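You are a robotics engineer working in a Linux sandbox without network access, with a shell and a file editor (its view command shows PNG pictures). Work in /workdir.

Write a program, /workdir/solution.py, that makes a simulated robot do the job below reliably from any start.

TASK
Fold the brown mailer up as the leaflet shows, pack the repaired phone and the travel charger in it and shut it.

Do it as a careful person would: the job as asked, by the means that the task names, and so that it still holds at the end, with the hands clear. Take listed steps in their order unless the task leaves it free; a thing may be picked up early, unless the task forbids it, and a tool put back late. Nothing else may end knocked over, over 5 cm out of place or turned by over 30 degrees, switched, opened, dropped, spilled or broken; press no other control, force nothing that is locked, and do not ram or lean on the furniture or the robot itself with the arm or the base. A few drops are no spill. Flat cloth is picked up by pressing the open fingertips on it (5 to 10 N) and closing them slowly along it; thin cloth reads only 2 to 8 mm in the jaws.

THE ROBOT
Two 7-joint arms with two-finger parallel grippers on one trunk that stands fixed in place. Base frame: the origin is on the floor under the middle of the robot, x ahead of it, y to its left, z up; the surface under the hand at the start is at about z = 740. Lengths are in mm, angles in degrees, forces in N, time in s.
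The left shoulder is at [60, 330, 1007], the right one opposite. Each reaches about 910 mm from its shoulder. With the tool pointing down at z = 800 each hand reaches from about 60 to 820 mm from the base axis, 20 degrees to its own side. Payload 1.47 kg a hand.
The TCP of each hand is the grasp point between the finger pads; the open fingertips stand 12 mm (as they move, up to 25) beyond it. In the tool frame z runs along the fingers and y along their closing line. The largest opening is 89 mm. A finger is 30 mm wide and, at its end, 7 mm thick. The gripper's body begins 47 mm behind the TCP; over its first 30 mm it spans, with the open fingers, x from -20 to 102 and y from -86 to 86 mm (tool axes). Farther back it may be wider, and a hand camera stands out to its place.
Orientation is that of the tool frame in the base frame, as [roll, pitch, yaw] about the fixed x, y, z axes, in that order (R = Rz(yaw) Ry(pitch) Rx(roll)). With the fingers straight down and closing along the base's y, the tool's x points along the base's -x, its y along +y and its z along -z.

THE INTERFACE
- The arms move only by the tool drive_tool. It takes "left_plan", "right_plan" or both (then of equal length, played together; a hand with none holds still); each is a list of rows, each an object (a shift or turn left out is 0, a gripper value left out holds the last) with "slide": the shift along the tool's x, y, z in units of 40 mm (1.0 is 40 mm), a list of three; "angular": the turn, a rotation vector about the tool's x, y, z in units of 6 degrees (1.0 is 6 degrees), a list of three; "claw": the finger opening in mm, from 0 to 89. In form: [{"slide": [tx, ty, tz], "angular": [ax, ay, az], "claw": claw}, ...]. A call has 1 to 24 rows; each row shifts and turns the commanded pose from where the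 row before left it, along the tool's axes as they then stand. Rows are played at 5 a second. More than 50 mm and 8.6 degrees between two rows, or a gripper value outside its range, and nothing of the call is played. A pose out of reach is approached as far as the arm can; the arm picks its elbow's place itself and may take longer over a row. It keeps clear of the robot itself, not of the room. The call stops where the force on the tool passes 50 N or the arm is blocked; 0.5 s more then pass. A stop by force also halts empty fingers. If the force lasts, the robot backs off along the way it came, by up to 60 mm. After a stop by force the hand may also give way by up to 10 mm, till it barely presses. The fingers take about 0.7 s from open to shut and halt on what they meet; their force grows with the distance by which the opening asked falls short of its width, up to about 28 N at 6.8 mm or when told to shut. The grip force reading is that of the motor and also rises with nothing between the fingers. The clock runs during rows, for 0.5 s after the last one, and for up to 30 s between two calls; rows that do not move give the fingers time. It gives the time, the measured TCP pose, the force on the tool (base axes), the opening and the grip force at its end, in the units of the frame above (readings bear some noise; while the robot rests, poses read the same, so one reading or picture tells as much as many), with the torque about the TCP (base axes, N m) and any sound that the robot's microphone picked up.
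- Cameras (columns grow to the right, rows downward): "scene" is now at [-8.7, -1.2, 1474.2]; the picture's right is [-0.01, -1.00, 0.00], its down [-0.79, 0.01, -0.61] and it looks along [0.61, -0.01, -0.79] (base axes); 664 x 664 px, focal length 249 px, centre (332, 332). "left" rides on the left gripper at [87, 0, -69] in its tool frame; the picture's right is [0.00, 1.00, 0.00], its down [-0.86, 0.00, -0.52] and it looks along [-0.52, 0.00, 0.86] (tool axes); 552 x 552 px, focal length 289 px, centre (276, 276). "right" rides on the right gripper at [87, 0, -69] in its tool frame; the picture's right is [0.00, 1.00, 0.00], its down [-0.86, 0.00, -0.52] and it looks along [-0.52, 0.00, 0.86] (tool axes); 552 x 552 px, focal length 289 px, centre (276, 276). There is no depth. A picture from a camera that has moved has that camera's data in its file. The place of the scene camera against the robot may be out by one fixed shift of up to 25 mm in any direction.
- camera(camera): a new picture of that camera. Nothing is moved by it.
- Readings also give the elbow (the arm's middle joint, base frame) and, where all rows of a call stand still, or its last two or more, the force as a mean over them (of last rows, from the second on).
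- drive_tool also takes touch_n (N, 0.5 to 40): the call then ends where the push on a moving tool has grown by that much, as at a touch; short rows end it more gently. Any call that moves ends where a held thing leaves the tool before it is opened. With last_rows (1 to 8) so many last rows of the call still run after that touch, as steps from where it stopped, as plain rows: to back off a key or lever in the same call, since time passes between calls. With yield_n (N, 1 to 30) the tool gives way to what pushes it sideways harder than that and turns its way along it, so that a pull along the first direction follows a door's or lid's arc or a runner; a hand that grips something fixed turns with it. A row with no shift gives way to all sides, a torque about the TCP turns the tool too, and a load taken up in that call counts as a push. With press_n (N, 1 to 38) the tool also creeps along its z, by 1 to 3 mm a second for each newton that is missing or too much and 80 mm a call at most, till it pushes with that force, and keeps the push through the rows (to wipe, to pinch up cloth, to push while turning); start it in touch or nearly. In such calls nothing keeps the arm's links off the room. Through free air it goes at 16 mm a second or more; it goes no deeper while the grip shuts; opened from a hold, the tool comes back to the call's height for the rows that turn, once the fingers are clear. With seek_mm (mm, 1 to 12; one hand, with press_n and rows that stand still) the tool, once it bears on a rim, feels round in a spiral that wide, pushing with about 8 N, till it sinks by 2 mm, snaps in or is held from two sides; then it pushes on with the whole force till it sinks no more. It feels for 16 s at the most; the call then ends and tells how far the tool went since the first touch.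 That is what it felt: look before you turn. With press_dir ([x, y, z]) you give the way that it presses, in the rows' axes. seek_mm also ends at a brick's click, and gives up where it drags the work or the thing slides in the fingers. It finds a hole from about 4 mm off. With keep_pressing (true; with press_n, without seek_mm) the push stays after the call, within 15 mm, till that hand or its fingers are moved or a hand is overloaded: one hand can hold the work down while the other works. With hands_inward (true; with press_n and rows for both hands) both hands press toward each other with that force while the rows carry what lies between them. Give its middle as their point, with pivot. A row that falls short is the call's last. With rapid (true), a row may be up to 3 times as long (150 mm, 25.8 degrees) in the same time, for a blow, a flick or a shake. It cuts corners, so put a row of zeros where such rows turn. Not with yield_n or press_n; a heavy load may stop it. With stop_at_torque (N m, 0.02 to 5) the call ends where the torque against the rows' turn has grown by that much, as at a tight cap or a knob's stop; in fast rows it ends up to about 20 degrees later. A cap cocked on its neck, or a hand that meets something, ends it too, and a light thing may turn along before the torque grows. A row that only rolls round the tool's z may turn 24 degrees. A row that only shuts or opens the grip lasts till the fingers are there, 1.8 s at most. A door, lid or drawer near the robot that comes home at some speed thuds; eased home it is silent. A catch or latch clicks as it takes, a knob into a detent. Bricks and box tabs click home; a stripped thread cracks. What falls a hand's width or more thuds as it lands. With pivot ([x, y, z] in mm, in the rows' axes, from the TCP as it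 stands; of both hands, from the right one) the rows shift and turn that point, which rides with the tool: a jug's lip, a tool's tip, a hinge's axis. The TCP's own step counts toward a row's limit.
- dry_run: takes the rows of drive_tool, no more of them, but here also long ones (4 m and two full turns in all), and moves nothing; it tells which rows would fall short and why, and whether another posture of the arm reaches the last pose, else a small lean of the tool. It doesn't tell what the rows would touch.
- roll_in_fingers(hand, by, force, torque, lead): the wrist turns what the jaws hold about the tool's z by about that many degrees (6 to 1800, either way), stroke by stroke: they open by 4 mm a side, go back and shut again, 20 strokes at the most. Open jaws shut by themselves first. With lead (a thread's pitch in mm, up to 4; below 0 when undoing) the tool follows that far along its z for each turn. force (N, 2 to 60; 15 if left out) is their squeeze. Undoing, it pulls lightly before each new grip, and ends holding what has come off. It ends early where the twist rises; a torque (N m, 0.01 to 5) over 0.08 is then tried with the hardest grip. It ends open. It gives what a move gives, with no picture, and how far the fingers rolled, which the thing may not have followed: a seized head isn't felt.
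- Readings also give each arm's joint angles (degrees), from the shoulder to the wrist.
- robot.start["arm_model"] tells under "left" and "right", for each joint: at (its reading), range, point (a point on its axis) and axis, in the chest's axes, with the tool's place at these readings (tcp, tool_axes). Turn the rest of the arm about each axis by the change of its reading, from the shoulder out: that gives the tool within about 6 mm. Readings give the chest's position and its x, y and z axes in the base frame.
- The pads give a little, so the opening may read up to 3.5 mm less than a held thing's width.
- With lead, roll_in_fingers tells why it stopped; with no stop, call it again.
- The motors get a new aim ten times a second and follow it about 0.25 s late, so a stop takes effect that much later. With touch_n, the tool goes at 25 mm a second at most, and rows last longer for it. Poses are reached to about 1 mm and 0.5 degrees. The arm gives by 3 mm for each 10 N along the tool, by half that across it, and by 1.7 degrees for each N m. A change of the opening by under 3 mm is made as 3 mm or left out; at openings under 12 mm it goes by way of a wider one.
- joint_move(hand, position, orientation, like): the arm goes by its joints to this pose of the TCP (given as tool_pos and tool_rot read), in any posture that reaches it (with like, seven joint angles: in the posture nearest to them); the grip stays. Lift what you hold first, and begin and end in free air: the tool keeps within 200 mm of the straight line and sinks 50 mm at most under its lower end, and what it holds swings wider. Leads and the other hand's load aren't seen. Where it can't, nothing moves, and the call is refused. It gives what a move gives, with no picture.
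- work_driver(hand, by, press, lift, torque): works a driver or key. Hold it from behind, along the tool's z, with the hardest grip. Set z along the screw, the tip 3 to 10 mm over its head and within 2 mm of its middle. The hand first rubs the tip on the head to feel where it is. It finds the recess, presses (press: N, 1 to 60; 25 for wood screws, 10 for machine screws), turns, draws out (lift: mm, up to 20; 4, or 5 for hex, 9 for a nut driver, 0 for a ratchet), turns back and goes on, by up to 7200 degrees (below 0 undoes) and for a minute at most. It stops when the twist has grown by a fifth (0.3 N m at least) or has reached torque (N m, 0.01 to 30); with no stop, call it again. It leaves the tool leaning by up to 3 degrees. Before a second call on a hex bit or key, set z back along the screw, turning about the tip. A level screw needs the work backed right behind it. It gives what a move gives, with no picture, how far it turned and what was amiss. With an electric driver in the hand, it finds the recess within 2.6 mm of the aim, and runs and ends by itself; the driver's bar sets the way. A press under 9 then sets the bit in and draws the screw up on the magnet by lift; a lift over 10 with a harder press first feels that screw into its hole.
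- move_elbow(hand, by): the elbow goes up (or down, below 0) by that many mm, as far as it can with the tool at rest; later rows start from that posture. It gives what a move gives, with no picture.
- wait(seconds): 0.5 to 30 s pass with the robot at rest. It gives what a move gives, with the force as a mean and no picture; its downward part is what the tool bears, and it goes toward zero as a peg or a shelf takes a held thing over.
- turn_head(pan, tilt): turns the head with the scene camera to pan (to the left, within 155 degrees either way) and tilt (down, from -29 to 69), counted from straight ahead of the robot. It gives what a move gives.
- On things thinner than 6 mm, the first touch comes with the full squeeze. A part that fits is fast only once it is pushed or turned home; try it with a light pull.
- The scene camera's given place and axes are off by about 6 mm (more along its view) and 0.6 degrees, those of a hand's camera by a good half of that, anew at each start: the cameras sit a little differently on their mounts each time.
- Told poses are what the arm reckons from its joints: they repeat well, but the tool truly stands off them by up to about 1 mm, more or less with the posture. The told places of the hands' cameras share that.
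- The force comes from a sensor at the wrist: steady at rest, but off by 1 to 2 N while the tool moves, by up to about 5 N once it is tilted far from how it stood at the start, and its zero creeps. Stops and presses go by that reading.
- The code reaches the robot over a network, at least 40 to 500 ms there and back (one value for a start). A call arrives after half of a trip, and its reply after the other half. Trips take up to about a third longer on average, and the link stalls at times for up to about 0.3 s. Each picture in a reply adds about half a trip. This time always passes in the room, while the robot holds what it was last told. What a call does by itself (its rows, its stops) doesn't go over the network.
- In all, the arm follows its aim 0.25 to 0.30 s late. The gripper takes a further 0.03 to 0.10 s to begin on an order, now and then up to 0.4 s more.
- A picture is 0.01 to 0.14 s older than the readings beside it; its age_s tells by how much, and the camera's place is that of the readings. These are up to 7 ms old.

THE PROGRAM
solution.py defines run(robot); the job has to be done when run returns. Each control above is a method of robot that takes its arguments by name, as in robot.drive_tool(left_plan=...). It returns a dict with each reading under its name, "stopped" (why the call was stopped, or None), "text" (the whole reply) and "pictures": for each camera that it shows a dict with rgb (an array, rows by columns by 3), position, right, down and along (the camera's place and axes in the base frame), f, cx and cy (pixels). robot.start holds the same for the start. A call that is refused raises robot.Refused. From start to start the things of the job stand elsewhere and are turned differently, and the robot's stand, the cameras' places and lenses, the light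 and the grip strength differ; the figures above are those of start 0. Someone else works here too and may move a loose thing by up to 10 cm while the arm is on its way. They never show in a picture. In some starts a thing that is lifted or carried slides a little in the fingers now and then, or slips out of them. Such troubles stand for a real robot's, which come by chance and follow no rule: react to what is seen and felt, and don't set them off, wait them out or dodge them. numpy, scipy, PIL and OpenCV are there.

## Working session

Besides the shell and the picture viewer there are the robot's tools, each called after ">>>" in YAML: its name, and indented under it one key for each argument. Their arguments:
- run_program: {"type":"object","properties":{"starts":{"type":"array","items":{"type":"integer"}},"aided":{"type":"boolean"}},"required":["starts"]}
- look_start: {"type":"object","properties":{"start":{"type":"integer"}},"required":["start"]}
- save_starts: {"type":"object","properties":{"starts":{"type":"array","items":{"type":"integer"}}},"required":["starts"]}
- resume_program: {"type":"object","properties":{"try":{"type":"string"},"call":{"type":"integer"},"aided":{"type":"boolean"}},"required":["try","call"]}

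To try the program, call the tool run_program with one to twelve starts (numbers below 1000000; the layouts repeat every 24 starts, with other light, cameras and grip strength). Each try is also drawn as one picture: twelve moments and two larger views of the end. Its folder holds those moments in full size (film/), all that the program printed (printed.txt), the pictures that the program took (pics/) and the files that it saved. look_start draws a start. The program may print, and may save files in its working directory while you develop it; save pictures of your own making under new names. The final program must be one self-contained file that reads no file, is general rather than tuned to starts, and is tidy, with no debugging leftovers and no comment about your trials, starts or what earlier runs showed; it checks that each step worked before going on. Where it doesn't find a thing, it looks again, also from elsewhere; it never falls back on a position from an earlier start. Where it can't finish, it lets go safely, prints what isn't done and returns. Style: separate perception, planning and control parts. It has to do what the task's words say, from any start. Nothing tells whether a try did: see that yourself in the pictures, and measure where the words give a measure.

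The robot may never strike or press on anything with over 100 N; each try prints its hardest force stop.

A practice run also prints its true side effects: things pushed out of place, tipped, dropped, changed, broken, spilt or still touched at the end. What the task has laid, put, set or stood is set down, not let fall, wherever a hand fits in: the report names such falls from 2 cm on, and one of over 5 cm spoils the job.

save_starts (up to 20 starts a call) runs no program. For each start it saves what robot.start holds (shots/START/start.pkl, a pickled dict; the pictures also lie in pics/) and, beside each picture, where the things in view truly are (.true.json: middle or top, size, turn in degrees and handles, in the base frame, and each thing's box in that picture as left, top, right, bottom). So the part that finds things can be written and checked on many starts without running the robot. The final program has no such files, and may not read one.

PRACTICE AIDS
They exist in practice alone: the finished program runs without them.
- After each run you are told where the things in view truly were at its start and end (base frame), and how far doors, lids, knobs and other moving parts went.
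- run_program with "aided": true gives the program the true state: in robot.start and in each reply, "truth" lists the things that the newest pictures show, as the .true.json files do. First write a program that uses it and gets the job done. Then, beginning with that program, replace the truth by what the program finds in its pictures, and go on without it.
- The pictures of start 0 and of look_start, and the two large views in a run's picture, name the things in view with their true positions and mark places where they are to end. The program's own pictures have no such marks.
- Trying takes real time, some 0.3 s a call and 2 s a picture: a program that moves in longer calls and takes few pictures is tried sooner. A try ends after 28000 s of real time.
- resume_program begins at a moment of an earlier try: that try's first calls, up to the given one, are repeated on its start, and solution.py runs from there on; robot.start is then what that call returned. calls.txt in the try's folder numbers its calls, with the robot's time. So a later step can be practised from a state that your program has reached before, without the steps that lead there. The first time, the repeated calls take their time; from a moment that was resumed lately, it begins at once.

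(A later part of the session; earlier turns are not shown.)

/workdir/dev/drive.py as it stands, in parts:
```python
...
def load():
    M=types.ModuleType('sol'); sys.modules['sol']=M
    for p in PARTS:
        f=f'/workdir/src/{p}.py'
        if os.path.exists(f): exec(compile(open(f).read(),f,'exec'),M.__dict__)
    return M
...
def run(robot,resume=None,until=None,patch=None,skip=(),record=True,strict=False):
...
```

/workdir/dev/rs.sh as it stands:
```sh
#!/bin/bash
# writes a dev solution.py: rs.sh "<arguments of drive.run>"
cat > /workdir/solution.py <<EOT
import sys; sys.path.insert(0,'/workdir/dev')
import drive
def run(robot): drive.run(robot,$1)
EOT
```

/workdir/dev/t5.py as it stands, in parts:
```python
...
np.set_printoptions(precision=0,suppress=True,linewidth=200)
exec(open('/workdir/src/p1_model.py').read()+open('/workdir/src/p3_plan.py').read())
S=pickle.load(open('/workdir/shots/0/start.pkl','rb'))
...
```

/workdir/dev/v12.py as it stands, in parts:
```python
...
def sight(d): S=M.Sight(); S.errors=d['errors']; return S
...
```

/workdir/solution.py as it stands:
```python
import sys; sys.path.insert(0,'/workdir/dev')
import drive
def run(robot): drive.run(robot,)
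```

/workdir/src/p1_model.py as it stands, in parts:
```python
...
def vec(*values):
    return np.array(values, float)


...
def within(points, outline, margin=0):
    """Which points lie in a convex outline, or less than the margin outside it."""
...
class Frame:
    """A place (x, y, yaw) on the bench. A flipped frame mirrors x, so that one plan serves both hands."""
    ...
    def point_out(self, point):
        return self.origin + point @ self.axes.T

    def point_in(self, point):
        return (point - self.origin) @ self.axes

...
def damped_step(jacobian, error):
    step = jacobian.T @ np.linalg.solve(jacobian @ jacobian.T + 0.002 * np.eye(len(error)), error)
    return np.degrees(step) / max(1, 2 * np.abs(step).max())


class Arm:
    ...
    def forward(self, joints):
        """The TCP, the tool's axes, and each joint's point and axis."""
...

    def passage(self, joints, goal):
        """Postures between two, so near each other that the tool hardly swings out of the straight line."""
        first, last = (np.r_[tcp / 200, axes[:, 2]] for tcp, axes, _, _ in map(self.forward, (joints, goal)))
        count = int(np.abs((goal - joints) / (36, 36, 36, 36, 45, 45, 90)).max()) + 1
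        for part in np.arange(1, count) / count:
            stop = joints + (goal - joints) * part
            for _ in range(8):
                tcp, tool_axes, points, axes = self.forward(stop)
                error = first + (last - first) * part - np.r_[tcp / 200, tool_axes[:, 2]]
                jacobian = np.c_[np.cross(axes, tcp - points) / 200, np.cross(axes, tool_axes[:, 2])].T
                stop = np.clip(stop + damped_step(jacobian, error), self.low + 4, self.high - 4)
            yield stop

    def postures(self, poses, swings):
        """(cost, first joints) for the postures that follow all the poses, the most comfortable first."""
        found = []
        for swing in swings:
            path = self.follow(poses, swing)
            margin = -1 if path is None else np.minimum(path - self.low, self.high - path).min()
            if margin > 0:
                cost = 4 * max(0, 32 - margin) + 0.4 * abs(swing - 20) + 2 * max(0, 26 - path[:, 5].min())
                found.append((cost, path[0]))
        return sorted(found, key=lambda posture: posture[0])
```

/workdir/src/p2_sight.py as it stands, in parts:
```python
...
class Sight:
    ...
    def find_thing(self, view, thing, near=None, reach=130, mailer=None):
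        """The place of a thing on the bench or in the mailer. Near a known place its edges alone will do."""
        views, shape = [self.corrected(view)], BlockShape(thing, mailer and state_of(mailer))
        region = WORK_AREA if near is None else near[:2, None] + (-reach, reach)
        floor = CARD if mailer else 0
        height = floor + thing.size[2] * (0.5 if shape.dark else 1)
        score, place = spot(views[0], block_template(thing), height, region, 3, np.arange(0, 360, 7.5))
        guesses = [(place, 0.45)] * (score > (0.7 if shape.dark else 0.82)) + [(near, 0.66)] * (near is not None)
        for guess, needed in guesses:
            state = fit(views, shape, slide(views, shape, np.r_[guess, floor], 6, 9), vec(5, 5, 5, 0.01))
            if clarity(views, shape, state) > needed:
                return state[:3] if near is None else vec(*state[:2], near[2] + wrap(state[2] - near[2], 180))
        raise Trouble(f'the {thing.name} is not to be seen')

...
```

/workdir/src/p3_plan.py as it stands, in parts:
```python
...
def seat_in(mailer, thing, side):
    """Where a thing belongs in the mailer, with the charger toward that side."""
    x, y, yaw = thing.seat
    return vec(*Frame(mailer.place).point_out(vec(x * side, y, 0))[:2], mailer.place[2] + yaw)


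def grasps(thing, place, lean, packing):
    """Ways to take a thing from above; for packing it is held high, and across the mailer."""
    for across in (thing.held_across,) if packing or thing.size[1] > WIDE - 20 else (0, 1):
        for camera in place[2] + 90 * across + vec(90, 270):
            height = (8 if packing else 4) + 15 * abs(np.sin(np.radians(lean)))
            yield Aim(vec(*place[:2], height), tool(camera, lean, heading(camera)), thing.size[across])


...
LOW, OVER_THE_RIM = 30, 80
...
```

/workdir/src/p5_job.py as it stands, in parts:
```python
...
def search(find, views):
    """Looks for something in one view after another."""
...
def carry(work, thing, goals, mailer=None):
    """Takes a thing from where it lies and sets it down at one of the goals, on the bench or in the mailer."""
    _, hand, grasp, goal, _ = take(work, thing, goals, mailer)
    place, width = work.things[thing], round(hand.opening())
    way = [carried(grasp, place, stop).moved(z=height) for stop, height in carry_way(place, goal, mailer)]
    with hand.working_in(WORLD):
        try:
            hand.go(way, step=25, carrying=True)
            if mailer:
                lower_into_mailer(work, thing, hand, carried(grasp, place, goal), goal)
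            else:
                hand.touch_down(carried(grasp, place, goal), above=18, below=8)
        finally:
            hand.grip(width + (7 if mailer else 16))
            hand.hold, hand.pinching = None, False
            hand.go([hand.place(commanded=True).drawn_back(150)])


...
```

```bash
cd /workdir; sed -n 290,560p src/p5_job.py
```

```text
        worker.go(aims, step=18)
        work.link.wait(3)
        worker.go([under_lid(angle) for angle in span(100, 40, 10)])
        worker.withdraw()
    work.hold_down(holder, HOLD_FLAP, (0, 0, -25))
    work.look(worker, {'back': 51}, LOOK_HIGH)
    aims = [under_lid(angle) for angle in span(work.fold('back') - 16, 143, 5)]
    worker.enter([aims[0].aside()] + aims[::5])
    worker.go([aims[0].moved(190, -60, 30), aims[0].moved(60, 5, 0), aims[0]])
    worker.go(aims, step=18)
    work.link.wait(12)
    worker.go([under_lid(angle) for angle in span(135, 62, 10)])
    worker.shift((130, 0, 0))


def loosen_front(work):
    worker, holder = work.pair('right')
    work.hold_down(holder, HOLD_BACK_OF_BASE, (0, -7, -34))
    work.look(worker)
    lift_front_edge(worker, 45, 60.5, 88, 12)


def push_front(worker, first, last, dwell):
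    aims = [on_front(angle) for angle in span(first, last, 5)]
    worker.enter([aims[0].aside()] + aims[::6])
    worker.go([aims[0].moved(0, -25, 90), aims[0].moved(0, -18, 0), aims[0]])
    worker.go(aims, step=10)
    worker.link.wait(dwell)
    clear = on_front(100).moved(y=-35, z=12)
    worker.go([on_front(angle) for angle in span(last, 100, 5)] + [clear], step=10)
    worker.shift((0, 0, 60))


def raise_front(work):
    worker, holder = work.pair('right')
    if holder.hold is not HOLD_BACK_OF_BASE:
        work.hold_down(holder, HOLD_BACK_OF_BASE, (0, -7, -34))
        work.look(worker)
    push_front(worker, max(39, work.fold('front') - 10), 145, 12)


def fold_ears(work, side):
    worker, holder = work.pair(side)
    worker.withdraw()
    work.hold_down(holder, HOLD_BASE, (0, 0, -25))
    work.look(worker)
    walls = [wall for wall in ('back', 'front') if work.fold(f'{side} {wall} ear') <= 80]
    worker.enter([on_ear(walls[0], 0).aside()] + [on_ear(wall, angle) for wall in walls for angle in (0, 70, 150)])
    for wall in walls:
        start, end = on_ear(wall, 0, gap=10), on_ear(wall, 70)
        worker.go([start.moved(70, 0, 80), start.moved(35, 0, 10), start])
        worker.go([on_ear(wall, angle) for angle in span(0, 152, 8)], step=10)
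        work.link.wait(12)
        worker.go([on_ear(wall, angle) for angle in span(142, 70, 10)] + [end.moved(40, 0, 15), end.moved(70, 0, 70)],
                  step=20)


def straighten_front(work):
    worker, holder = work.pair('left')
    worker.withdraw()
    work.hold_down(holder, HOLD_BASE, (0, 0, -25))
    push_front(worker, work.fold('front') - 12, 97, 3)


def hold_for_rolling(work, holder):
    """Takes hold of the mailer so that its back wall stands upright, and gives the line that it tilts about."""
    if holder.name in work.latched:
        work.hold_wall(holder, PINCH_SIDE)
        return vec(98, 0, 0)
    if not holder.pinching:
        holder.withdraw()
        upright = on_lid_corner(88, work.fold('lid'))
        holder.pinch(on_lid_corner(work.fold('back'), work.fold('lid')), 56, [upright], aside=(20, 160))
        holder.go([upright], step=6, turn=4)
        holder.push((0, 0, -10))
    return vec(226, 0, 0)


def roll_side(work, side):
    """Rolls a side flap up, over the ears and down inside, till its tabs click into the base."""
    worker, holder = work.pair(side)
    worker.withdraw()
    pivot = hold_for_rolling(work, holder)
    work.look(worker, {'back': 87})
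    aims = [under_flap(angle) for angle in span(21, 90, 5)]
    worker.enter([aims[0].aside()] + aims[::4] + rolling()[::2] + squeezing()[-1:], swings=(55, 62, 70))
    worker.go([aims[0].moved(60, 0, 90), aims[0].moved(50, 0, 10)])
    holder.ease()
    level = holder.place(commanded=True)
    holder.go([level.turned(rot('y', np.degrees(66 / (226 + pivot[0]))), pivot)], step=12, turn=3)
    worker.go(aims[:1])
    holder.go([level], step=10, turn=3)
    holder.push((0, 0, -12))
    clicks = work.link.clicks
    worker.go(aims, step=12)
    worker.go(rolling(), step=6)
    worker.hold, worker.pinching = PINCH_SIDE.moved(), True
    worker.go(squeezing(), step=3)
    for lean in (4, 8, 0, -5, 6, 0):
        if worker.opening() > 11 or lean == 0:
            worker.go([worker.place(commanded=True)._replace(axes=tool(0, lean, FORWARD))], turn=2)
    for _ in range(6):
        if work.link.clicks < clicks + 2 and worker.force()[2] < 36:
            worker.shift((0, 0, -4), step=2)
    if work.link.clicks >= clicks + 2:
        work.latched.add(side)
        work.know(work.mailer._replace(folds={**work.mailer.folds, **TRAY, **rolled(side)}))


def fold_wing(work, side):
    worker, holder = work.pair(side)
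    worker.withdraw()
    work.hold_wall(holder, PINCH_FRONT)
    work.look(worker, aim=LOOK_HIGH)
    start, end = on_wing(0, gap=14), on_wing(70)
    worker.enter([start.aside(20), start, on_wing(80), on_wing(160)], swings=(0, 20, 40))
    worker.go([start.moved(70, 12, 0), start])
    worker.go([on_wing(angle) for angle in span(0, 160, 8)], step=10)
    work.link.wait(12)
    worker.go([on_wing(angle) for angle in span(150, 70, 10)] + [end.moved(80, 0, 10)], step=15)


def lid_angle(work):
    """How far the lid leans from upright toward the front."""
    return work.fold('back') + work.fold('lid') - 90


def fold_tuck(work):
    """Bends the tuck flap forward while the lid swings back, which leaves the tray open."""
    worker, holder = work.pair('right')
    worker.withdraw()
    work.hold_wall(holder, PINCH_FRONT)
    work.look(worker, {'lid': work.fold('lid'), 'tuck': work.fold('tuck')}, LOOK_HIGH)
    first, last = vec(lid_angle(work), lid_angle(work) + work.fold('tuck')), vec(-75, 68)
    aims = [on_tuck(*(first + (last - first) * part)) for part in np.linspace(0, 1, 17)]
    worker.pinch(aims[0], 44, aims[4::4], swings=(40, 55, 70), aside=(0, 280))
    worker.go(aims, step=10, turn=5)
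    work.link.wait(12)
    worker.go([on_tuck(*(last * part)) for part in np.linspace(1, 0.6, 6)], step=10, turn=5)
    worker.grip(30)
    worker.hold, worker.pinching = None, False
    clear = worker.place(commanded=True).drawn_back(70)
    worker.go([clear, clear._replace(point=vec(*clear.point[:2], max(clear.point[2], 240)))])


# ------------------------------------------------------------------------ packing and shutting

def is_packed(work, thing):
    if thing not in work.boxed:
        return False
    offset = (work.things[thing] - seat_in(work.mailer, thing, work.charger_side)) @ Frame(work.mailer.place).axes
    return abs(offset[0]) < 6.5 and abs(offset[1]) < 20 and abs(wrap(offset[2], 180)) < 12


def pack(work):
    """Sets the next thing into its seat."""
    work.free_hands()
    find_things(work)
    if not work.boxed:
        work.charger_side = 1 if work.things[CHARGER][1] < work.mailer.place[1] else -1
    thing = CHARGER if is_packed(work, PHONE) else PHONE
    seat = seat_in(work.mailer, thing, work.charger_side)
    carry(work, thing, [(hand, seat) for hand in work.hands.values()], work.mailer)


def look_inside(work):
    work.free_hands()
    work.look(work.hands['right'], {'lid': work.fold('lid')}, LOOK_HIGH)
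    work.boxed = set()
    for thing in (PHONE, CHARGER):
        with suppress(Trouble):
            work.things[thing] = work.sight.find_boxed(work.close_view, thing, work.mailer, work.charger_side)
            work.boxed.add(thing)


def is_shut(work):
    return lid_angle(work) > 82


def shut(work):
    worker, holder = work.pair('left')
    worker.withdraw()
    work.hold_down(holder, HOLD_RIM, (0, 0, -12))
    work.look(worker, {'lid': work.fold('lid')}, LOOK_HIGH)
    aims = [shutting(angle) for angle in span(lid_angle(work) - 5, 96, 3)]
    worker.enter([aims[0].aside(aims[0].point[1], aims[0].point[2] + 40)] + aims[::8], swings=(20, 40, 55))
    worker.go([aims[0].moved(z=32), aims[0]])
    worker.go(aims, step=10)
    worker.shift((0, 0, 60), step=8)
    work.free_hands()


# ------------------------------------------------------------------------ the sequence

Step = namedtuple('Step', 'words do check done tries', defaults=(3,))


def steps(work):
    def looking(side, expected=(), aim=LOOK_LOW):
        return partial(work.look, work.hands[side], expected, aim)

    def folded(angle, *panels):
        return lambda: all(work.fold(panel) > angle for panel in panels)

    pans = cycle((0, 15, -15))
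    yield Step('find the mailer', partial(find_blank, work, pans), None, lambda: work.mailer)
    yield Step('measure the mailer', partial(calibrate, work), None, lambda: work.station is not None)
    yield Step('find the phone and the charger', partial(find_things, work), None, lambda: len(work.things) == 2)
    yield Step('bring the mailer to the hands', partial(bring_to_station, work), partial(survey, work),
               partial(at_station, work), 18)
    yield Step('loosen the back wall', partial(loosen_back, work), partial(level_base, work), folded(10, 'back'), 5)
    yield Step('raise the back wall', partial(raise_back, work), looking('right', {'back': 80}, LOOK_HIGH),
               folded(73, 'back'))
    yield Step('loosen the front wall', partial(loosen_front, work), looking('right', {'front': 46}),
               folded(36, 'front'), 5)
    yield Step('raise the front wall', partial(raise_front, work), looking('right', {'front': 84}), folded(75, 'front'))
    for side in SIDES:
        ears = {f'{side} back ear': 85, f'{side} front ear': 85}
        yield Step(f'fold the {side} ears in', partial(fold_ears, work, side),
                   looking(side, {**ears, 'front': 77, 'back': 76}), folded(77, *ears))
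    yield Step('set the front wall upright', partial(straighten_front, work), looking('left', {'front': 85}),
               folded(81, 'front'))
    for side in SIDES:
        yield Step(f'roll the {side} wall in', partial(roll_side, work, side), looking(side),
                   lambda side=side: side in work.latched)
    for side in reversed(SIDES):
        yield Step(f'fold the {side} wing in', partial(fold_wing, work, side),
                   looking(side, {f'{side} wing': 91}, LOOK_HIGH), folded(83, f'{side} wing'))
    yield Step('fold the tuck flap', partial(fold_tuck, work), looking('right', {'lid': -43, 'tuck': 86}, LOOK_HIGH),
               folded(75, 'tuck'))
    yield Step('pack the phone and the charger', partial(pack, work), partial(look_inside, work),
               lambda: is_packed(work, PHONE) and is_packed(work, CHARGER), 10)
    yield Step('shut the lid', partial(shut, work), looking('left', {'lid': 91}, LOOK_HIGH), partial(is_shut, work))


def attempt(action, words):
    try:
        action()
        return True
    except Trouble as trouble:
        print(f'Trouble while trying to {words}: {trouble}.')
        return False


def carry_out(work, step):
    """Does a step, and does it again while a look at the result shows that it is not done."""
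    for _ in range(step.tries):
        if step.done():
            return True
        if not attempt(step.do, step.words):
            attempt(work.free_hands, 'let go')
        if step.check:
            attempt(step.check, 'look')
    return step.done()


def run(robot):
    work = Workplace(robot)
    todo = list(steps(work))
    while todo and carry_out(work, todo[0]):
        todo.pop(0)
    attempt(work.free_hands, 'let go')
    print('Not done: ' + '; '.join(step.words for step in todo) + '.' if todo else 'The mailer is packed and shut.')
```

```bash
cd /workdir; python - <<'E'
import re
p='src/p5_job.py'; s=open(p).read()
s=s.replace("""        with suppress(Trouble):
            work.things[thing] = work.sight.find_boxed(work.close_view, thing, work.mailer, work.charger_side)
            work.boxed.add(thing)
""","""        with suppress(Trouble):
            seat = seat_in(work.mailer, thing, work.charger_side)
            place = work.sight.find_thing(work.close_view, thing, seat, 100, work.mailer)
            if in_tray(work.mailer, place):
                work.things[thing] = place
                work.boxed.add(thing)
""")
open(p,'w').write(s)
p='src/p3_plan.py'; s=open(p).read()
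s=s.replace("""def grasps(thing, place""","""def in_tray(mailer, place):
    return within(Frame(mailer.place).point_in(vec(*place[:2], BENCH)), PANELS['base'].outline)


def grasps(thing, place""")
s=s.replace("""    if mailer:
        frame = Frame(mailer.place)
        start = frame.point_in(vec(*place[:2], BENCH))
        if within(start, PANELS['base'].outline):
            height = OVER_THE_RIM
        else:
            beside = vec(*frame.point_out(vec(215 * np.sign(start[0]), -5, 0))[:2], goal[2])
            goal, over = beside, [(beside, OVER_THE_RIM), (goal, OVER_THE_RIM)]
""","""    if mailer and in_tray(mailer, place):
        height = OVER_THE_RIM
    elif mailer:
        frame = Frame(mailer.place)
        side = np.sign(frame.point_in(vec(*place[:2], BENCH))[0])
        beside = vec(*frame.point_out(vec(215 * side, -5, 0))[:2], goal[2])
        goal, over = beside, [(beside, OVER_THE_RIM), (goal, OVER_THE_RIM)]
""")
open(p,'w').write(s)
p='src/p2_sight.py'; s=open(p).read()
s=s.replace("[(near, 0.66)]","[(near, 0.71)]")
open(p,'w').write(s)
E
cat dev/smoke.py; timeout 550 python dev/smoke.py
```

```text
"""Runs every step once on a mock robot, to catch slips of the pen."""
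import drive,pickle,sys,os,builtins,dis,types,numpy as np
from scipy.spatial.transform import Rotation as Ro
os.chdir('/tmp'); M=drive.load()
def names(c):
    for i in dis.get_instructions(c):
        if i.opname=='LOAD_GLOBAL': yield i.argval
    for k in c.co_consts:
        if isinstance(k,types.CodeType): yield from names(k)
used=set(names(compile(drive.source(),'x','exec')))
print('undefined:',[n for n in used if n not in M.__dict__ and not hasattr(builtins,n)])
if len(sys.argv)>1: sys.exit()
class Robot:
    class Refused(Exception): pass
    def __init__(s): s.start=pickle.load(open('/workdir/shots/0/start.pkl','rb')); s.r=dict(s.start); s.n=0; s.held=2.7
    def reply(s,stopped=None): s.n+=1; s.r={**s.r,'stopped':stopped,'text':''}; return s.r
    def drive_tool(s,touch_n=None,**k):
        s.r=dict(s.r)
        for h in('left','right'):
            p,R=np.array(s.r[h+'_tool_pos']),Ro.from_euler('xyz',s.r[h+'_tool_rot'],degrees=True); rows=k.get(h+'_plan',[]); assert len(rows)<=24
            for row in rows:
                d=np.array(row.get('slide',[0,0,0]))*40; assert np.linalg.norm(d)<=50
                p=p+R.apply(d); R=R*Ro.from_rotvec(np.array(row.get('angular',[0,0,0]))*6,degrees=True)
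                if 'claw' in row: assert 0<=row['claw']<=89; s.r[h+'_grip_width']=row['claw'] or s.held
            s.r[h+'_tool_pos'],s.r[h+'_tool_rot']=p,R.as_euler('xyz',degrees=True)
        return s.reply('as was asked' if touch_n and touch_n<=2 else None)
    def joint_move(s,hand,position,orientation,like): s.r={**s.r,hand+'_tool_pos':position,hand+'_tool_rot':orientation}; return s.reply()
    def camera(s,camera): return s.reply()
    def wait(s,seconds): return s.reply()
    def turn_head(s,pan,tilt): return s.reply()
class Sight:
    def __getattr__(s,n):
        if n=='find_thing': return lambda v,t,near=None,*a,**k: M.vec(*{'phone':(600,-220,30),'charger':(520,-300,10)}[t.name]) if near is None else near
        if n=='clutter': return lambda v:np.array([[400.,-420]])
        if n=='bench_edge': return lambda v:300
        if n=='held_thing': return lambda v,t,near,*a:near
        return lambda *a,**k: w.mailer
M.Sight=Sight; M.View=lambda *a:a; M.Link.picture=lambda s,c:None
r=Robot(); w=M.Workplace(r); w.know(M.Mailer(M.vec(500,130,20),{}))
for st in M.steps(w):
    n=r.n; r.held=49 if 'phone' in st.words else 52 if 'charger' in st.words else 45 if 'bring' in st.words else 2.7
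    for f in filter(None,(st.do,st.check,st.done)):
        try: f()
        except M.Trouble as e: print('  trouble in',st.words,':',e)
    F=dict(w.mailer.folds)
    for key,d in {'loosen the back':{'back':28},'raise the back':{'back':82},'loosen the front':{'front':50},'raise the front':{'front':84},'tuck':{'lid':-40,'tuck':84}}.items():
        if key in st.words: F.update(d)
    if 'roll' in st.words: w.latched.add(st.words.split()[2])
    w.know(M.Mailer(M.vec(455,3,-89),F) if 'find' not in st.words and 'measure' not in st.words else w.mailer); print(r.n-n,end=' ')
print('=',r.n)
undefined: []
10 32 0 11   trouble in loosen the back wall : the finger did not find the edge of the card
50 51   trouble in loosen the front wall : the finger did not find the edge of the card
38 18 41 36 15 55 49 35 39 31 32 32 = 575
```

```bash
cd /workdir; ls -t dev/*.py | head; ls runs | tail -5; cat dev/x1.py | head -60; grep -c joint runs/071_start12/log.txt
```

```text
dev/v12.py
dev/v11.py
dev/smoke.py
dev/v10.py
dev/v8.py
dev/v2.py
dev/v4.py
dev/drive.py
dev/v9.py
dev/v7.py
069_start12
069_start3
070_start3
071_start12
071_start17
import numpy as np
def patch(M,S):
    def lift(hand,x,radius,angle,preload):
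        edge=M.front_edge(x)
        hand.enter([edge.aside(), edge, edge.moved(y=radius / 2, z=radius)])
        hand.go([edge.moved(y=-8,z=110)])
        for lean in (6,4):
          edge=M.front_edge(x)._replace(axes=M.tool(-90,lean,M.OUTWARD),width=50 if lean==6 else 66)
          for h,dy in ((0.2,-7),(0.5,-7),(0.8,-7),(1.2,-7),(1.6,-7),(0.5,-5),(0.8,-9),(0.2,-5)):
            hand.go([edge.moved(y=dy,z=10)])
            floor=hand.touch_down(edge.moved(y=dy),below=6); f0=hand.force()
            hand.go([edge.moved(y=dy,z=floor+h)]); p1=hand.place(1).point; f1=hand.force()
            hand.go([edge.moved(y=3,z=floor+h)],step=2); p2=hand.place(1).point; f2=hand.force()
            hand.shift((0,3,0),step=1.5); p3=hand.place(1).point; f3=hand.force()
            S.log.write(f'X {lean} h{h} dy{dy} floor{floor:.1f} {f0} | {p1[1:]} {f1[1:]} | {p2[1:]} {f2[1:]} | {p3[1:]} {f3[1:]}\n')
            hand.go([edge.moved(y=dy,z=p3[2]+.5)],step=4)
        raise __import__('drive').Stop
    M.lift_front_edge=lift
74
```

```bash
cd /workdir; cat > dev/t10.py <<'E'
"""Checks Arm.passage on the posture changes of a real run."""
import drive,pickle,re,sys,numpy as np
M=drive.load(); st=pickle.load(open('/workdir/shots/0/start.pkl','rb'))
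arms={h:M.Arm(st,h) for h in('left','right')}
pairs=[]
for f in('071_start12','069_start3'):
    last={}
    for l in open(f'/workdir/runs/{f}/log.txt'):
        m=re.search(r'^(\d+) t\d+ (\S+) joint (\w)\[(.*?)\].* q\[(.*?)\]',l)
        if m:
            h={'l':'left','r':'right'}[m[3]]; q=np.array(m[5].split(),float)
            if h in last: pairs.append((f[:3],m[1],m[2],h,last[h],q))
            last[h]=q
n=0
for f,c,w,h,a,b in pairs:
    A=arms[h]; stops=[a,*A.passage(a,b),b]; n+=len(stops)-1
    steps=np.abs(np.diff(stops,axis=0)); path=np.vstack([np.linspace(p,q,8) for p,q in zip(stops,stops[1:])])
    P=np.array([A.forward(q)[0] for q in path]); d=P[-1]-P[0]; t=np.clip((P-P[0])@d/(d@d+1e-9),0,1); off=np.linalg.norm(P-P[0]-t[:,None]*d,axis=1).max()
    sink=min(P[0,2],P[-1,2])-P[:,2].min()
    if off>25 or sink>15 or steps[:,:6].max()>50: print(f,c,w,h[0],len(stops)-1,'maxstep',steps[:,:6].max().round(),steps[:,6].max().round(),'off',off.round(),'sink',sink.round(),'dq',(b-a).round())
print(len(pairs),n)
E
cd dev; python t10.py
```

```text
071 144 lift_front_edge:251 r 3 maxstep 72.0 81.0 off 55.0 sink 54.0 dq [ 95. -60. -99.   1.  41. -16. 242.]
071 172 view_from:41 r 3 maxstep 72.0 81.0 off 55.0 sink 54.0 dq [ -95.   60.   99.   -1.  -41.   16. -242.]
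071 187 hold_down:61 l 4 maxstep 70.0 54.0 off 105.0 sink 91.0 dq [ 112.  -35. -124.  -10.   65.   12.  214.]
071 201 raise_back:297 r 2 maxstep 42.0 4.0 off 21.0 sink 15.0 dq [  5. -33. -33.  -4.  79.   4.   7.]
071 209 view_from:41 r 2 maxstep 42.0 4.0 off 21.0 sink 15.0 dq [ -5.  33.  33.   4. -79.  -4.  -7.]
071 217 hold_down:61 l 3 maxstep 71.0 71.0 off 82.0 sink 72.0 dq [ -85.   47.  103.   -4.  -68.   12. -212.]
071 230 lift_front_edge:251 r 3 maxstep 74.0 80.0 off 62.0 sink 61.0 dq [  98.  -61. -101.    1.   41.  -16.  241.]
071 242 view_from:41 r 3 maxstep 75.0 81.0 off 61.0 sink 60.0 dq [ -98.   60.  101.   -1.  -41.   16. -242.]
071 247 push_front:314 r 3 maxstep 82.0 76.0 off 93.0 sink 84.0 dq [  97.  -69. -101.   12.   48.  -25.  227.]
071 255 view_from:41 r 3 maxstep 82.0 76.0 off 96.0 sink 87.0 dq [ -96.   70.  101.  -13.  -48.   25. -227.]
071 265 hold_down:61 l 3 maxstep 79.0 71.0 off 83.0 sink 72.0 dq [  86.  -50. -105.    6.   66.  -10.  214.]
071 278 fold_ears:337 r 4 maxstep 67.0 69.0 off 52.0 sink 41.0 dq [ 59. -52. -88.   0.  90.   8. 275.]
071 289 view_from:41 r 4 maxstep 69.0 69.0 off 58.0 sink 43.0 dq [ -60.   53.   89.    1.  -90.   -8. -274.]
071 299 hold_down:61 r 3 maxstep 75.0 72.0 off 73.0 sink 66.0 dq [  87.  -63. -102.    2.   67.   -8.  216.]
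071 308 view_from:41 l 3 maxstep 79.0 72.0 off 85.0 sink 77.0 dq [ -94.   65.  106.   -1.  -66.    8. -216.]
071 313 fold_ears:337 l 4 maxstep 70.0 68.0 off 82.0 sink 59.0 dq [ 66. -57. -95.  -1.  91.   8. 271.]
071 324 view_from:41 l 4 maxstep 71.0 68.0 off 85.0 sink 63.0 dq [ -67.   57.   96.    2.  -91.   -8. -272.]
071 329 push_front:314 l 3 maxstep 85.0 76.0 off 123.0 sink 107.0 dq [ 102.  -75. -105.   11.   48.  -22.  227.]
071 337 view_from:41 l 3 maxstep 85.0 76.0 off 123.0 sink 107.0 dq [-102.   75.  105.  -11.  -48.   22. -227.]
071 355 view_from:41 r 3 maxstep 76.0 71.0 off 79.0 sink 73.0 dq [ -90.   63.  104.    1.  -67.    7. -213.]
069 131 lift_front_edge:190 r 3 maxstep 74.0 78.0 off 88.0 sink 83.0 dq [  96.  -77. -104.    3.   51.  -25.  234.]
069 149 look:34 r 3 maxstep 74.0 78.0 off 88.0 sink 83.0 dq [ -96.   77.  104.   -3.  -51.   25. -234.]
069 153 hold_down:43 l 2 maxstep 41.0 73.0 off 18.0 sink 17.0 dq [ -53.   23.   55.   36.  -45.  -29. -146.]
069 175 hold_down:43 l 4 maxstep 82.0 50.0 off 136.0 sink 113.0 dq [ 103.  -56. -118.   -8.   82.   -2.  200.]
069 189 raise_back:236 r 2 maxstep 44.0 1.0 off 29.0 sink 22.0 dq [ 12. -45. -43.  -9.  84.   2.  -1.]
069 197 look:34 r 2 maxstep 44.0 0.0 off 27.0 sink 21.0 dq [-11.  44.  42.   8. -84.  -1.   0.]
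069 204 hold_down:43 l 4 maxstep 60.0 52.0 off 87.0 sink 75.0 dq [ -91.   53.  108.   -4.  -68.   14. -209.]
069 217 lift_front_edge:190 r 3 maxstep 74.0 78.0 off 82.0 sink 77.0 dq [  96.  -76. -103.    4.   50.  -26.  235.]
069 228 look:34 r 3 maxstep 74.0 79.0 off 88.0 sink 83.0 dq [ -96.   76.  104.   -4.  -50.   26. -236.]
069 233 push_front:253 r 3 maxstep 80.0 73.0 off 114.0 sink 103.0 dq [  95.  -84. -104.   14.   58.  -33.  219.]
069 241 look:34 r 3 maxstep 80.0 73.0 off 110.0 sink 98.0 dq [ -94.   84.  103.  -15.  -57.   33. -220.]
121 327
```

```bash
cd /workdir; python - <<'E'
p='src/p1_model.py'; s=open(p).read()
a=s.index("    def passage("); b=s.index("    def postures(")
s=s[:a]+'''    def passage(self, joints, goal):
        """Postures between two, so near each other that the tool hardly swings out of the straight line."""
        count = int(np.abs((goal - joints) / (25, 25, 25, 25, 36, 36, 75)).max()) + 1
        stops = np.linspace(joints, goal, count + 1)
        ends = [np.r_[tcp / 200, axes[:, 2]] for tcp, axes, _, _ in map(self.forward, (joints, goal))]
        line = np.linspace(*ends, count + 1)
        for _, i in product(range(10), range(1, count)):
            stops[i] = (stops[i - 1] + stops[i + 1]) / 2
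            for _ in range(3):
                tcp, tool_axes, points, axes = self.forward(stops[i])
                jacobian = np.c_[np.cross(axes, tcp - points) / 200, np.cross(axes, tool_axes[:, 2])].T
                step = damped_step(jacobian, line[i] - np.r_[tcp / 200, tool_axes[:, 2]])
                stops[i] = np.clip(stops[i] + step, self.low + 4, self.high - 4)
        return stops[1:-1]

'''+s[b:]
open(p,'w').write(s)
E
cd dev; time python t10.py
```

```text
071 144 lift_front_edge:251 r 4 maxstep 47.0 61.0 off 47.0 sink 45.0 dq [ 95. -60. -99.   1.  41. -16. 242.]
071 172 view_from:41 r 4 maxstep 47.0 61.0 off 47.0 sink 45.0 dq [ -95.   60.   99.   -1.  -41.   16. -242.]
071 187 hold_down:61 l 5 maxstep 64.0 43.0 off 83.0 sink 73.0 dq [ 112.  -35. -124.  -10.   65.   12.  214.]
071 217 hold_down:61 l 5 maxstep 53.0 43.0 off 64.0 sink 55.0 dq [ -85.   47.  103.   -4.  -68.   12. -212.]
071 230 lift_front_edge:251 r 5 maxstep 56.0 48.0 off 55.0 sink 53.0 dq [  98.  -61. -101.    1.   41.  -16.  241.]
071 242 view_from:41 r 5 maxstep 51.0 49.0 off 56.0 sink 53.0 dq [ -98.   60.  101.   -1.  -41.   16. -242.]
071 247 push_front:314 r 5 maxstep 56.0 46.0 off 79.0 sink 69.0 dq [  97.  -69. -101.   12.   48.  -25.  227.]
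071 255 view_from:41 r 5 maxstep 55.0 46.0 off 81.0 sink 70.0 dq [ -96.   70.  101.  -13.  -48.   25. -227.]
071 265 hold_down:61 l 5 maxstep 49.0 43.0 off 77.0 sink 66.0 dq [  86.  -50. -105.    6.   66.  -10.  214.]
071 278 fold_ears:337 r 4 maxstep 50.0 69.0 off 30.0 sink 28.0 dq [ 59. -52. -88.   0.  90.   8. 275.]
071 289 view_from:41 r 4 maxstep 51.0 69.0 off 48.0 sink 42.0 dq [ -60.   53.   89.    1.  -90.   -8. -274.]
071 299 hold_down:61 r 5 maxstep 52.0 43.0 off 68.0 sink 59.0 dq [  87.  -63. -102.    2.   67.   -8.  216.]
071 308 view_from:41 l 5 maxstep 65.0 43.0 off 82.0 sink 70.0 dq [ -94.   65.  106.   -1.  -66.    8. -216.]
071 313 fold_ears:337 l 4 maxstep 56.0 68.0 off 54.0 sink 44.0 dq [ 66. -57. -95.  -1.  91.   8. 271.]
071 324 view_from:41 l 4 maxstep 56.0 68.0 off 55.0 sink 46.0 dq [ -67.   57.   96.    2.  -91.   -8. -272.]
071 329 push_front:314 l 5 maxstep 72.0 46.0 off 114.0 sink 94.0 dq [ 102.  -75. -105.   11.   48.  -22.  227.]
071 337 view_from:41 l 5 maxstep 69.0 46.0 off 112.0 sink 94.0 dq [-102.   75.  105.  -11.  -48.   22. -227.]
071 355 view_from:41 r 5 maxstep 63.0 43.0 off 77.0 sink 68.0 dq [ -90.   63.  104.    1.  -67.    7. -213.]
069 131 lift_front_edge:190 r 5 maxstep 63.0 47.0 off 80.0 sink 74.0 dq [  96.  -77. -104.    3.   51.  -25.  234.]
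069 149 look:34 r 5 maxstep 63.0 47.0 off 79.0 sink 70.0 dq [ -96.   77.  104.   -3.  -51.   25. -234.]
069 175 hold_down:43 l 5 maxstep 79.0 40.0 off 117.0 sink 99.0 dq [ 103.  -56. -118.   -8.   82.   -2.  200.]
069 204 hold_down:43 l 5 maxstep 67.0 42.0 off 102.0 sink 92.0 dq [ -91.   53.  108.   -4.  -68.   14. -209.]
069 217 lift_front_edge:190 r 5 maxstep 63.0 47.0 off 72.0 sink 67.0 dq [  96.  -76. -103.    4.   50.  -26.  235.]
069 228 look:34 r 5 maxstep 61.0 47.0 off 79.0 sink 70.0 dq [ -96.   76.  104.   -4.  -50.   26. -236.]
069 233 push_front:253 r 5 maxstep 60.0 44.0 off 95.0 sink 83.0 dq [  95.  -84. -104.   14.   58.  -33.  219.]
069 241 look:34 r 5 maxstep 58.0 44.0 off 90.0 sink 78.0 dq [ -94.   84.  103.  -15.  -57.   33. -220.]
121 448
real	0m3.228s
user	0m3.315s
sys	0m0.039s
```

```bash
cd /workdir/dev; cat >> t10.py <<'E'
for f,c,w,h,a,b in pairs:
    if (f,c) in (('071','329'),('071','187')):
        A=arms[h]
        for q in [a,*A.passage(a,b),b]:
            t,ax,P,_=A.forward(q); print(q.round(),t.round(),ax[:,2].round(2),P[3].round())
        print()
print(A.low,A.high,A.points,A.axes)
E
python t10.py | tail -32
```

```text
069 217 lift_front_edge:190 r 5 maxstep 63.0 47.0 off 72.0 sink 67.0 dq [  96.  -76. -103.    4.   50.  -26.  235.]
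069 228 look:34 r 5 maxstep 61.0 47.0 off 79.0 sink 70.0 dq [ -96.   76.  104.   -4.  -50.   26. -236.]
069 233 push_front:253 r 5 maxstep 60.0 44.0 off 95.0 sink 83.0 dq [  95.  -84. -104.   14.   58.  -33.  219.]
069 241 look:34 r 5 maxstep 58.0 44.0 off 90.0 sink 78.0 dq [ -94.   84.  103.  -15.  -57.   33. -220.]
121 448
[-114.   27.  126.  146.  -39.   42. -140.] [463. 258. 912.] [ 0.3  0.  -1. ] [  56.  444. 1282.]
[-113.   27.  123.  145.  -32.   42.  -97.] [464. 259. 913.] [ 0.2 -0.1 -1. ] [  57.  447. 1280.]
[-114.   26.  122.  144.  -23.   42.  -54.] [464. 260. 914.] [ 0.2 -0.1 -1. ] [  58.  444. 1282.]
[-119.   22.  125.  142.   -9.   43.  -12.] [465. 261. 915.] [ 0.1 -0.2 -1. ] [  58.  422. 1290.]
[-63. -22.  61. 137.  43.  59.  31.] [465. 261. 917.] [ 0.1 -0.3 -1. ] [  62.  231. 1288.]
[ -2.  -8.   2. 136.  26.  54.  74.] [466. 263. 917.] [ 0.  -0.3 -0.9] [  71.  328. 1304.]

[ -96.   54.  107.  138.  -42.   64. -141.] [443. 271. 914.] [ 0.  -0.2 -1. ] [  86.  562. 1192.]
[-121.   28.  125.  143.  -17.   50.  -95.] [436. 284. 914.] [ 0.1 -0.2 -1. ] [  41.  447. 1280.]
[-53. -31.  53. 142.  43.  60. -50.] [438. 258. 927.] [ 0.1 -0.2 -1. ] [  19.  206. 1274.]
[-35. -23.  38. 145.  29.  51.  -5.] [438. 269. 918.] [ 0.1 -0.1 -1. ] [  18.  261. 1293.]
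[-14. -21.  20. 147.  18.  45.  41.] [436. 268. 919.] [ 0.1 -0.1 -1. ] [   9.  298. 1299.]
[  6. -21.   2. 149.   6.  42.  86.] [435. 268. 920.] [ 0.2 -0.1 -1. ] [   4.  334. 1299.]

[-175. -116. -175.   -3. -175.  -95. -175.] [175. 118. 175. 181. 175. 178. 175.] [[  60.1  330.  1007. ]
 [  60.1  330.  1007. ]
 [ 138.2  366.  1287.1]
 [ 187.   350.6 1275.5]
 [ 522.2  253.7 1235.9]
 [ 522.2  253.7 1235.9]
 [ 594.3  229.4 1139. ]] [[ 0.   0.  -1. ]
 [-0.4  0.9  0. ]
 [-0.3 -0.1 -1. ]
 [ 0.3  0.9 -0.2]
 [-0.9  0.3  0.3]
 [ 0.3  0.9  0. ]
 [-0.   0.   1. ]]
```

```bash
cd /workdir; python - <<'E'
p='src/p1_model.py'; s=open(p).read()
a=s.index("    def passage("); b=s.index("    def postures(")
s=s[:a]+'''    def passage(self, joints, goal):
        """Postures between two, such that the tool neither sinks, tilts nor swings sideways on the way."""
        count = int(np.abs((goal - joints) / (30, 30, 30, 30, 40, 40, 80)).max()) + 1
        stops, weights = np.linspace(joints, goal, count + 1), vec(0.0001, 0.005, 0.005, 1, 1, 1)
        ends = [np.r_[tcp, axes[:, 2]] for tcp, axes, _, _ in map(self.forward, (joints, goal))]
        line = np.linspace(*ends, count + 1)
        for _, i in product(range(10), range(1, count)):
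            stops[i] = (stops[i - 1] + stops[i + 1]) / 2
            for _ in range(2):
                tcp, tool_axes, points, axes = self.forward(stops[i])
                jacobian = np.c_[np.cross(axes, tcp - points), np.cross(axes, tool_axes[:, 2])] * weights
                step = damped_step(jacobian.T, (line[i] - np.r_[tcp, tool_axes[:, 2]]) * weights)
                stops[i] = np.clip(stops[i] + step, self.low + 4, self.high - 4)
        return stops[1:-1]

'''+s[b:]
open(p,'w').write(s)
E
cd dev; sed -i 's/if off>25 or sink>15 or steps\[:,:6\].max()>50: print(/if off>25 or sink>15 or steps[:,:6].max()>50: print("dy",(np.abs(P[:,1]).min()-min(abs(P[0,1]),abs(P[-1,1]))).round(),/' t10.py; time python t10.py | head -46
```

```text
dy 0.0 071 6 calibrate:88 r 3 maxstep 29.0 53.0 off 35.0 sink 5.0 dq [  78.  -37.  -40.  -23.   29.  -34. -159.]
dy -58.0 071 12 calibrate:90 r 5 maxstep 30.0 9.0 off 31.0 sink 3.0 dq [-137.   19.   98.   72.  -27.   16.  -44.]
dy 0.0 071 81 bring_to_station:243 r 4 maxstep 31.0 12.0 off 27.0 sink 0.0 dq [117. -11. -71. -25.  -6. -16.  47.]
dy 0.0 071 90 take_overview:49 r 4 maxstep 31.0 12.0 off 27.0 sink 0.0 dq [-117.   11.   71.   25.    6.   16.  -47.]
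dy -3.0 071 144 lift_front_edge:251 r 4 maxstep 30.0 61.0 off 59.0 sink 11.0 dq [ 95. -60. -99.   1.  41. -16. 242.]
dy -3.0 071 172 view_from:41 r 4 maxstep 30.0 61.0 off 59.0 sink 11.0 dq [ -95.   60.   99.   -1.  -41.   16. -242.]
dy -2.0 071 187 hold_down:61 l 5 maxstep 27.0 43.0 off 80.0 sink 6.0 dq [ 112.  -35. -124.  -10.   65.   12.  214.]
dy -5.0 071 201 raise_back:297 r 2 maxstep 40.0 4.0 off 33.0 sink 13.0 dq [  5. -33. -33.  -4.  79.   4.   7.]
dy -5.0 071 209 view_from:41 r 2 maxstep 40.0 4.0 off 33.0 sink 13.0 dq [ -5.  33.  33.   4. -79.  -4.  -7.]
dy -2.0 071 217 hold_down:61 l 4 maxstep 28.0 53.0 off 62.0 sink 11.0 dq [ -85.   47.  103.   -4.  -68.   12. -212.]
dy 0.0 071 230 lift_front_edge:251 r 4 maxstep 31.0 60.0 off 63.0 sink 12.0 dq [  98.  -61. -101.    1.   41.  -16.  241.]
dy 0.0 071 242 view_from:41 r 4 maxstep 31.0 61.0 off 62.0 sink 11.0 dq [ -98.   60.  101.   -1.  -41.   16. -242.]
dy -0.0 071 247 push_front:314 r 4 maxstep 30.0 57.0 off 84.0 sink 13.0 dq [  97.  -69. -101.   12.   48.  -25.  227.]
dy -5.0 071 255 view_from:41 r 4 maxstep 30.0 57.0 off 81.0 sink 15.0 dq [ -96.   70.  101.  -13.  -48.   25. -227.]
dy -4.0 071 265 hold_down:61 l 4 maxstep 28.0 54.0 off 61.0 sink 11.0 dq [  86.  -50. -105.    6.   66.  -10.  214.]
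dy -5.0 071 278 fold_ears:337 r 4 maxstep 32.0 69.0 off 63.0 sink 10.0 dq [ 59. -52. -88.   0.  90.   8. 275.]
dy -4.0 071 289 view_from:41 r 4 maxstep 32.0 69.0 off 68.0 sink 10.0 dq [ -60.   53.   89.    1.  -90.   -8. -274.]
dy -4.0 071 299 hold_down:61 r 4 maxstep 30.0 54.0 off 76.0 sink 15.0 dq [  87.  -63. -102.    2.   67.   -8.  216.]
dy -4.0 071 308 view_from:41 l 4 maxstep 32.0 54.0 off 83.0 sink 15.0 dq [ -94.   65.  106.   -1.  -66.    8. -216.]
dy -5.0 071 313 fold_ears:337 l 4 maxstep 34.0 68.0 off 81.0 sink 11.0 dq [ 66. -57. -95.  -1.  91.   8. 271.]
dy -5.0 071 324 view_from:41 l 4 maxstep 34.0 68.0 off 82.0 sink 11.0 dq [ -67.   57.   96.    2.  -91.   -8. -272.]
dy -3.0 071 329 push_front:314 l 4 maxstep 32.0 57.0 off 96.0 sink 18.0 dq [ 102.  -75. -105.   11.   48.  -22.  227.]
dy -3.0 071 337 view_from:41 l 4 maxstep 32.0 57.0 off 96.0 sink 18.0 dq [-102.   75.  105.  -11.  -48.   22. -227.]
dy -3.0 071 355 view_from:41 r 4 maxstep 31.0 53.0 off 76.0 sink 15.0 dq [ -90.   63.  104.    1.  -67.    7. -213.]
dy -129.0 069 31 survey:63 r 5 maxstep 29.0 1.0 off 25.0 sink 0.0 dq [-135.    6.   92.   64.    6.   53.    6.]
dy 0.0 069 42 bring_to_station:171 r 3 maxstep 31.0 11.0 off 31.0 sink 0.0 dq [ 80. -30. -46. -14.   6. -30.  32.]
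dy 0.0 069 51 survey:63 r 3 maxstep 31.0 11.0 off 31.0 sink 0.0 dq [-80.  31.  46.  15.  -6.  30. -32.]
dy 0.0 069 66 bring_to_station:171 r 4 maxstep 30.0 9.0 off 30.0 sink 0.0 dq [101. -29. -63. -25.   7. -29.  34.]
dy 0.0 069 75 survey:63 r 4 maxstep 30.0 9.0 off 29.0 sink 0.0 dq [-101.   28.   63.   25.   -7.   29.  -34.]
dy 0.0 069 90 bring_to_station:171 r 3 maxstep 32.0 11.0 off 31.0 sink 0.0 dq [ 83. -31. -50. -17.   7. -30.  32.]
dy 0.0 069 99 survey:63 r 3 maxstep 32.0 11.0 off 30.0 sink 0.0 dq [-84.  29.  51.  17.  -6.  29. -33.]
dy 0.0 069 126 look:34 r 3 maxstep 30.0 66.0 off 30.0 sink 1.0 dq [ -74.   42.   58.   36.  -42.   12. -197.]
dy -5.0 069 131 lift_front_edge:190 r 4 maxstep 33.0 59.0 off 81.0 sink 17.0 dq [  96.  -77. -104.    3.   51.  -25.  234.]
dy -5.0 069 149 look:34 r 4 maxstep 33.0 59.0 off 81.0 sink 17.0 dq [ -96.   77.  104.   -3.  -51.   25. -234.]
dy -6.0 069 175 hold_down:43 l 4 maxstep 35.0 50.0 off 107.0 sink 18.0 dq [ 103.  -56. -118.   -8.   82.   -2.  200.]
dy -3.0 069 189 raise_back:236 r 3 maxstep 32.0 0.0 off 34.0 sink 10.0 dq [ 12. -45. -43.  -9.  84.   2.  -1.]
dy -4.0 069 197 look:34 r 3 maxstep 32.0 0.0 off 33.0 sink 9.0 dq [-11.  44.  42.   8. -84.  -1.   0.]
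dy -0.0 069 204 hold_down:43 l 4 maxstep 29.0 52.0 off 74.0 sink 14.0 dq [ -91.   53.  108.   -4.  -68.   14. -209.]
dy -1.0 069 217 lift_front_edge:190 r 4 maxstep 33.0 59.0 off 79.0 sink 14.0 dq [  96.  -76. -103.    4.   50.  -26.  235.]
dy -4.0 069 228 look:34 r 4 maxstep 33.0 59.0 off 80.0 sink 17.0 dq [ -96.   76.  104.   -4.  -50.   26. -236.]
dy -4.0 069 233 push_front:253 r 4 maxstep 32.0 55.0 off 97.0 sink 21.0 dq [  95.  -84. -104.   14.   58.  -33.  219.]
dy -6.0 069 241 look:34 r 4 maxstep 32.0 55.0 off 94.0 sink 20.0 dq [ -94.   84.  103.  -15.  -57.   33. -220.]
121 382
[-114.   27.  126.  146.  -39.   42. -140.] [463. 258. 912.] [ 0.3  0.  -1. ] [  56.  444. 1282.]
[-97.  17. 106. 135. -23.  39. -97.] [520. 259. 913.] [ 0.2 -0.1 -1. ] [ 102.  407. 1292.]
[-75.   7.  82. 128.  -1.  41. -54.] [546. 260. 914.] [ 0.2 -0.1 -1. ] [ 122.  360. 1297.]
real	0m2.346s
user	0m2.318s
sys	0m0.057s
```

```bash
cd /workdir; python dev/smoke.py x; dev/rs.sh ""
```

```text
undefined: []
```

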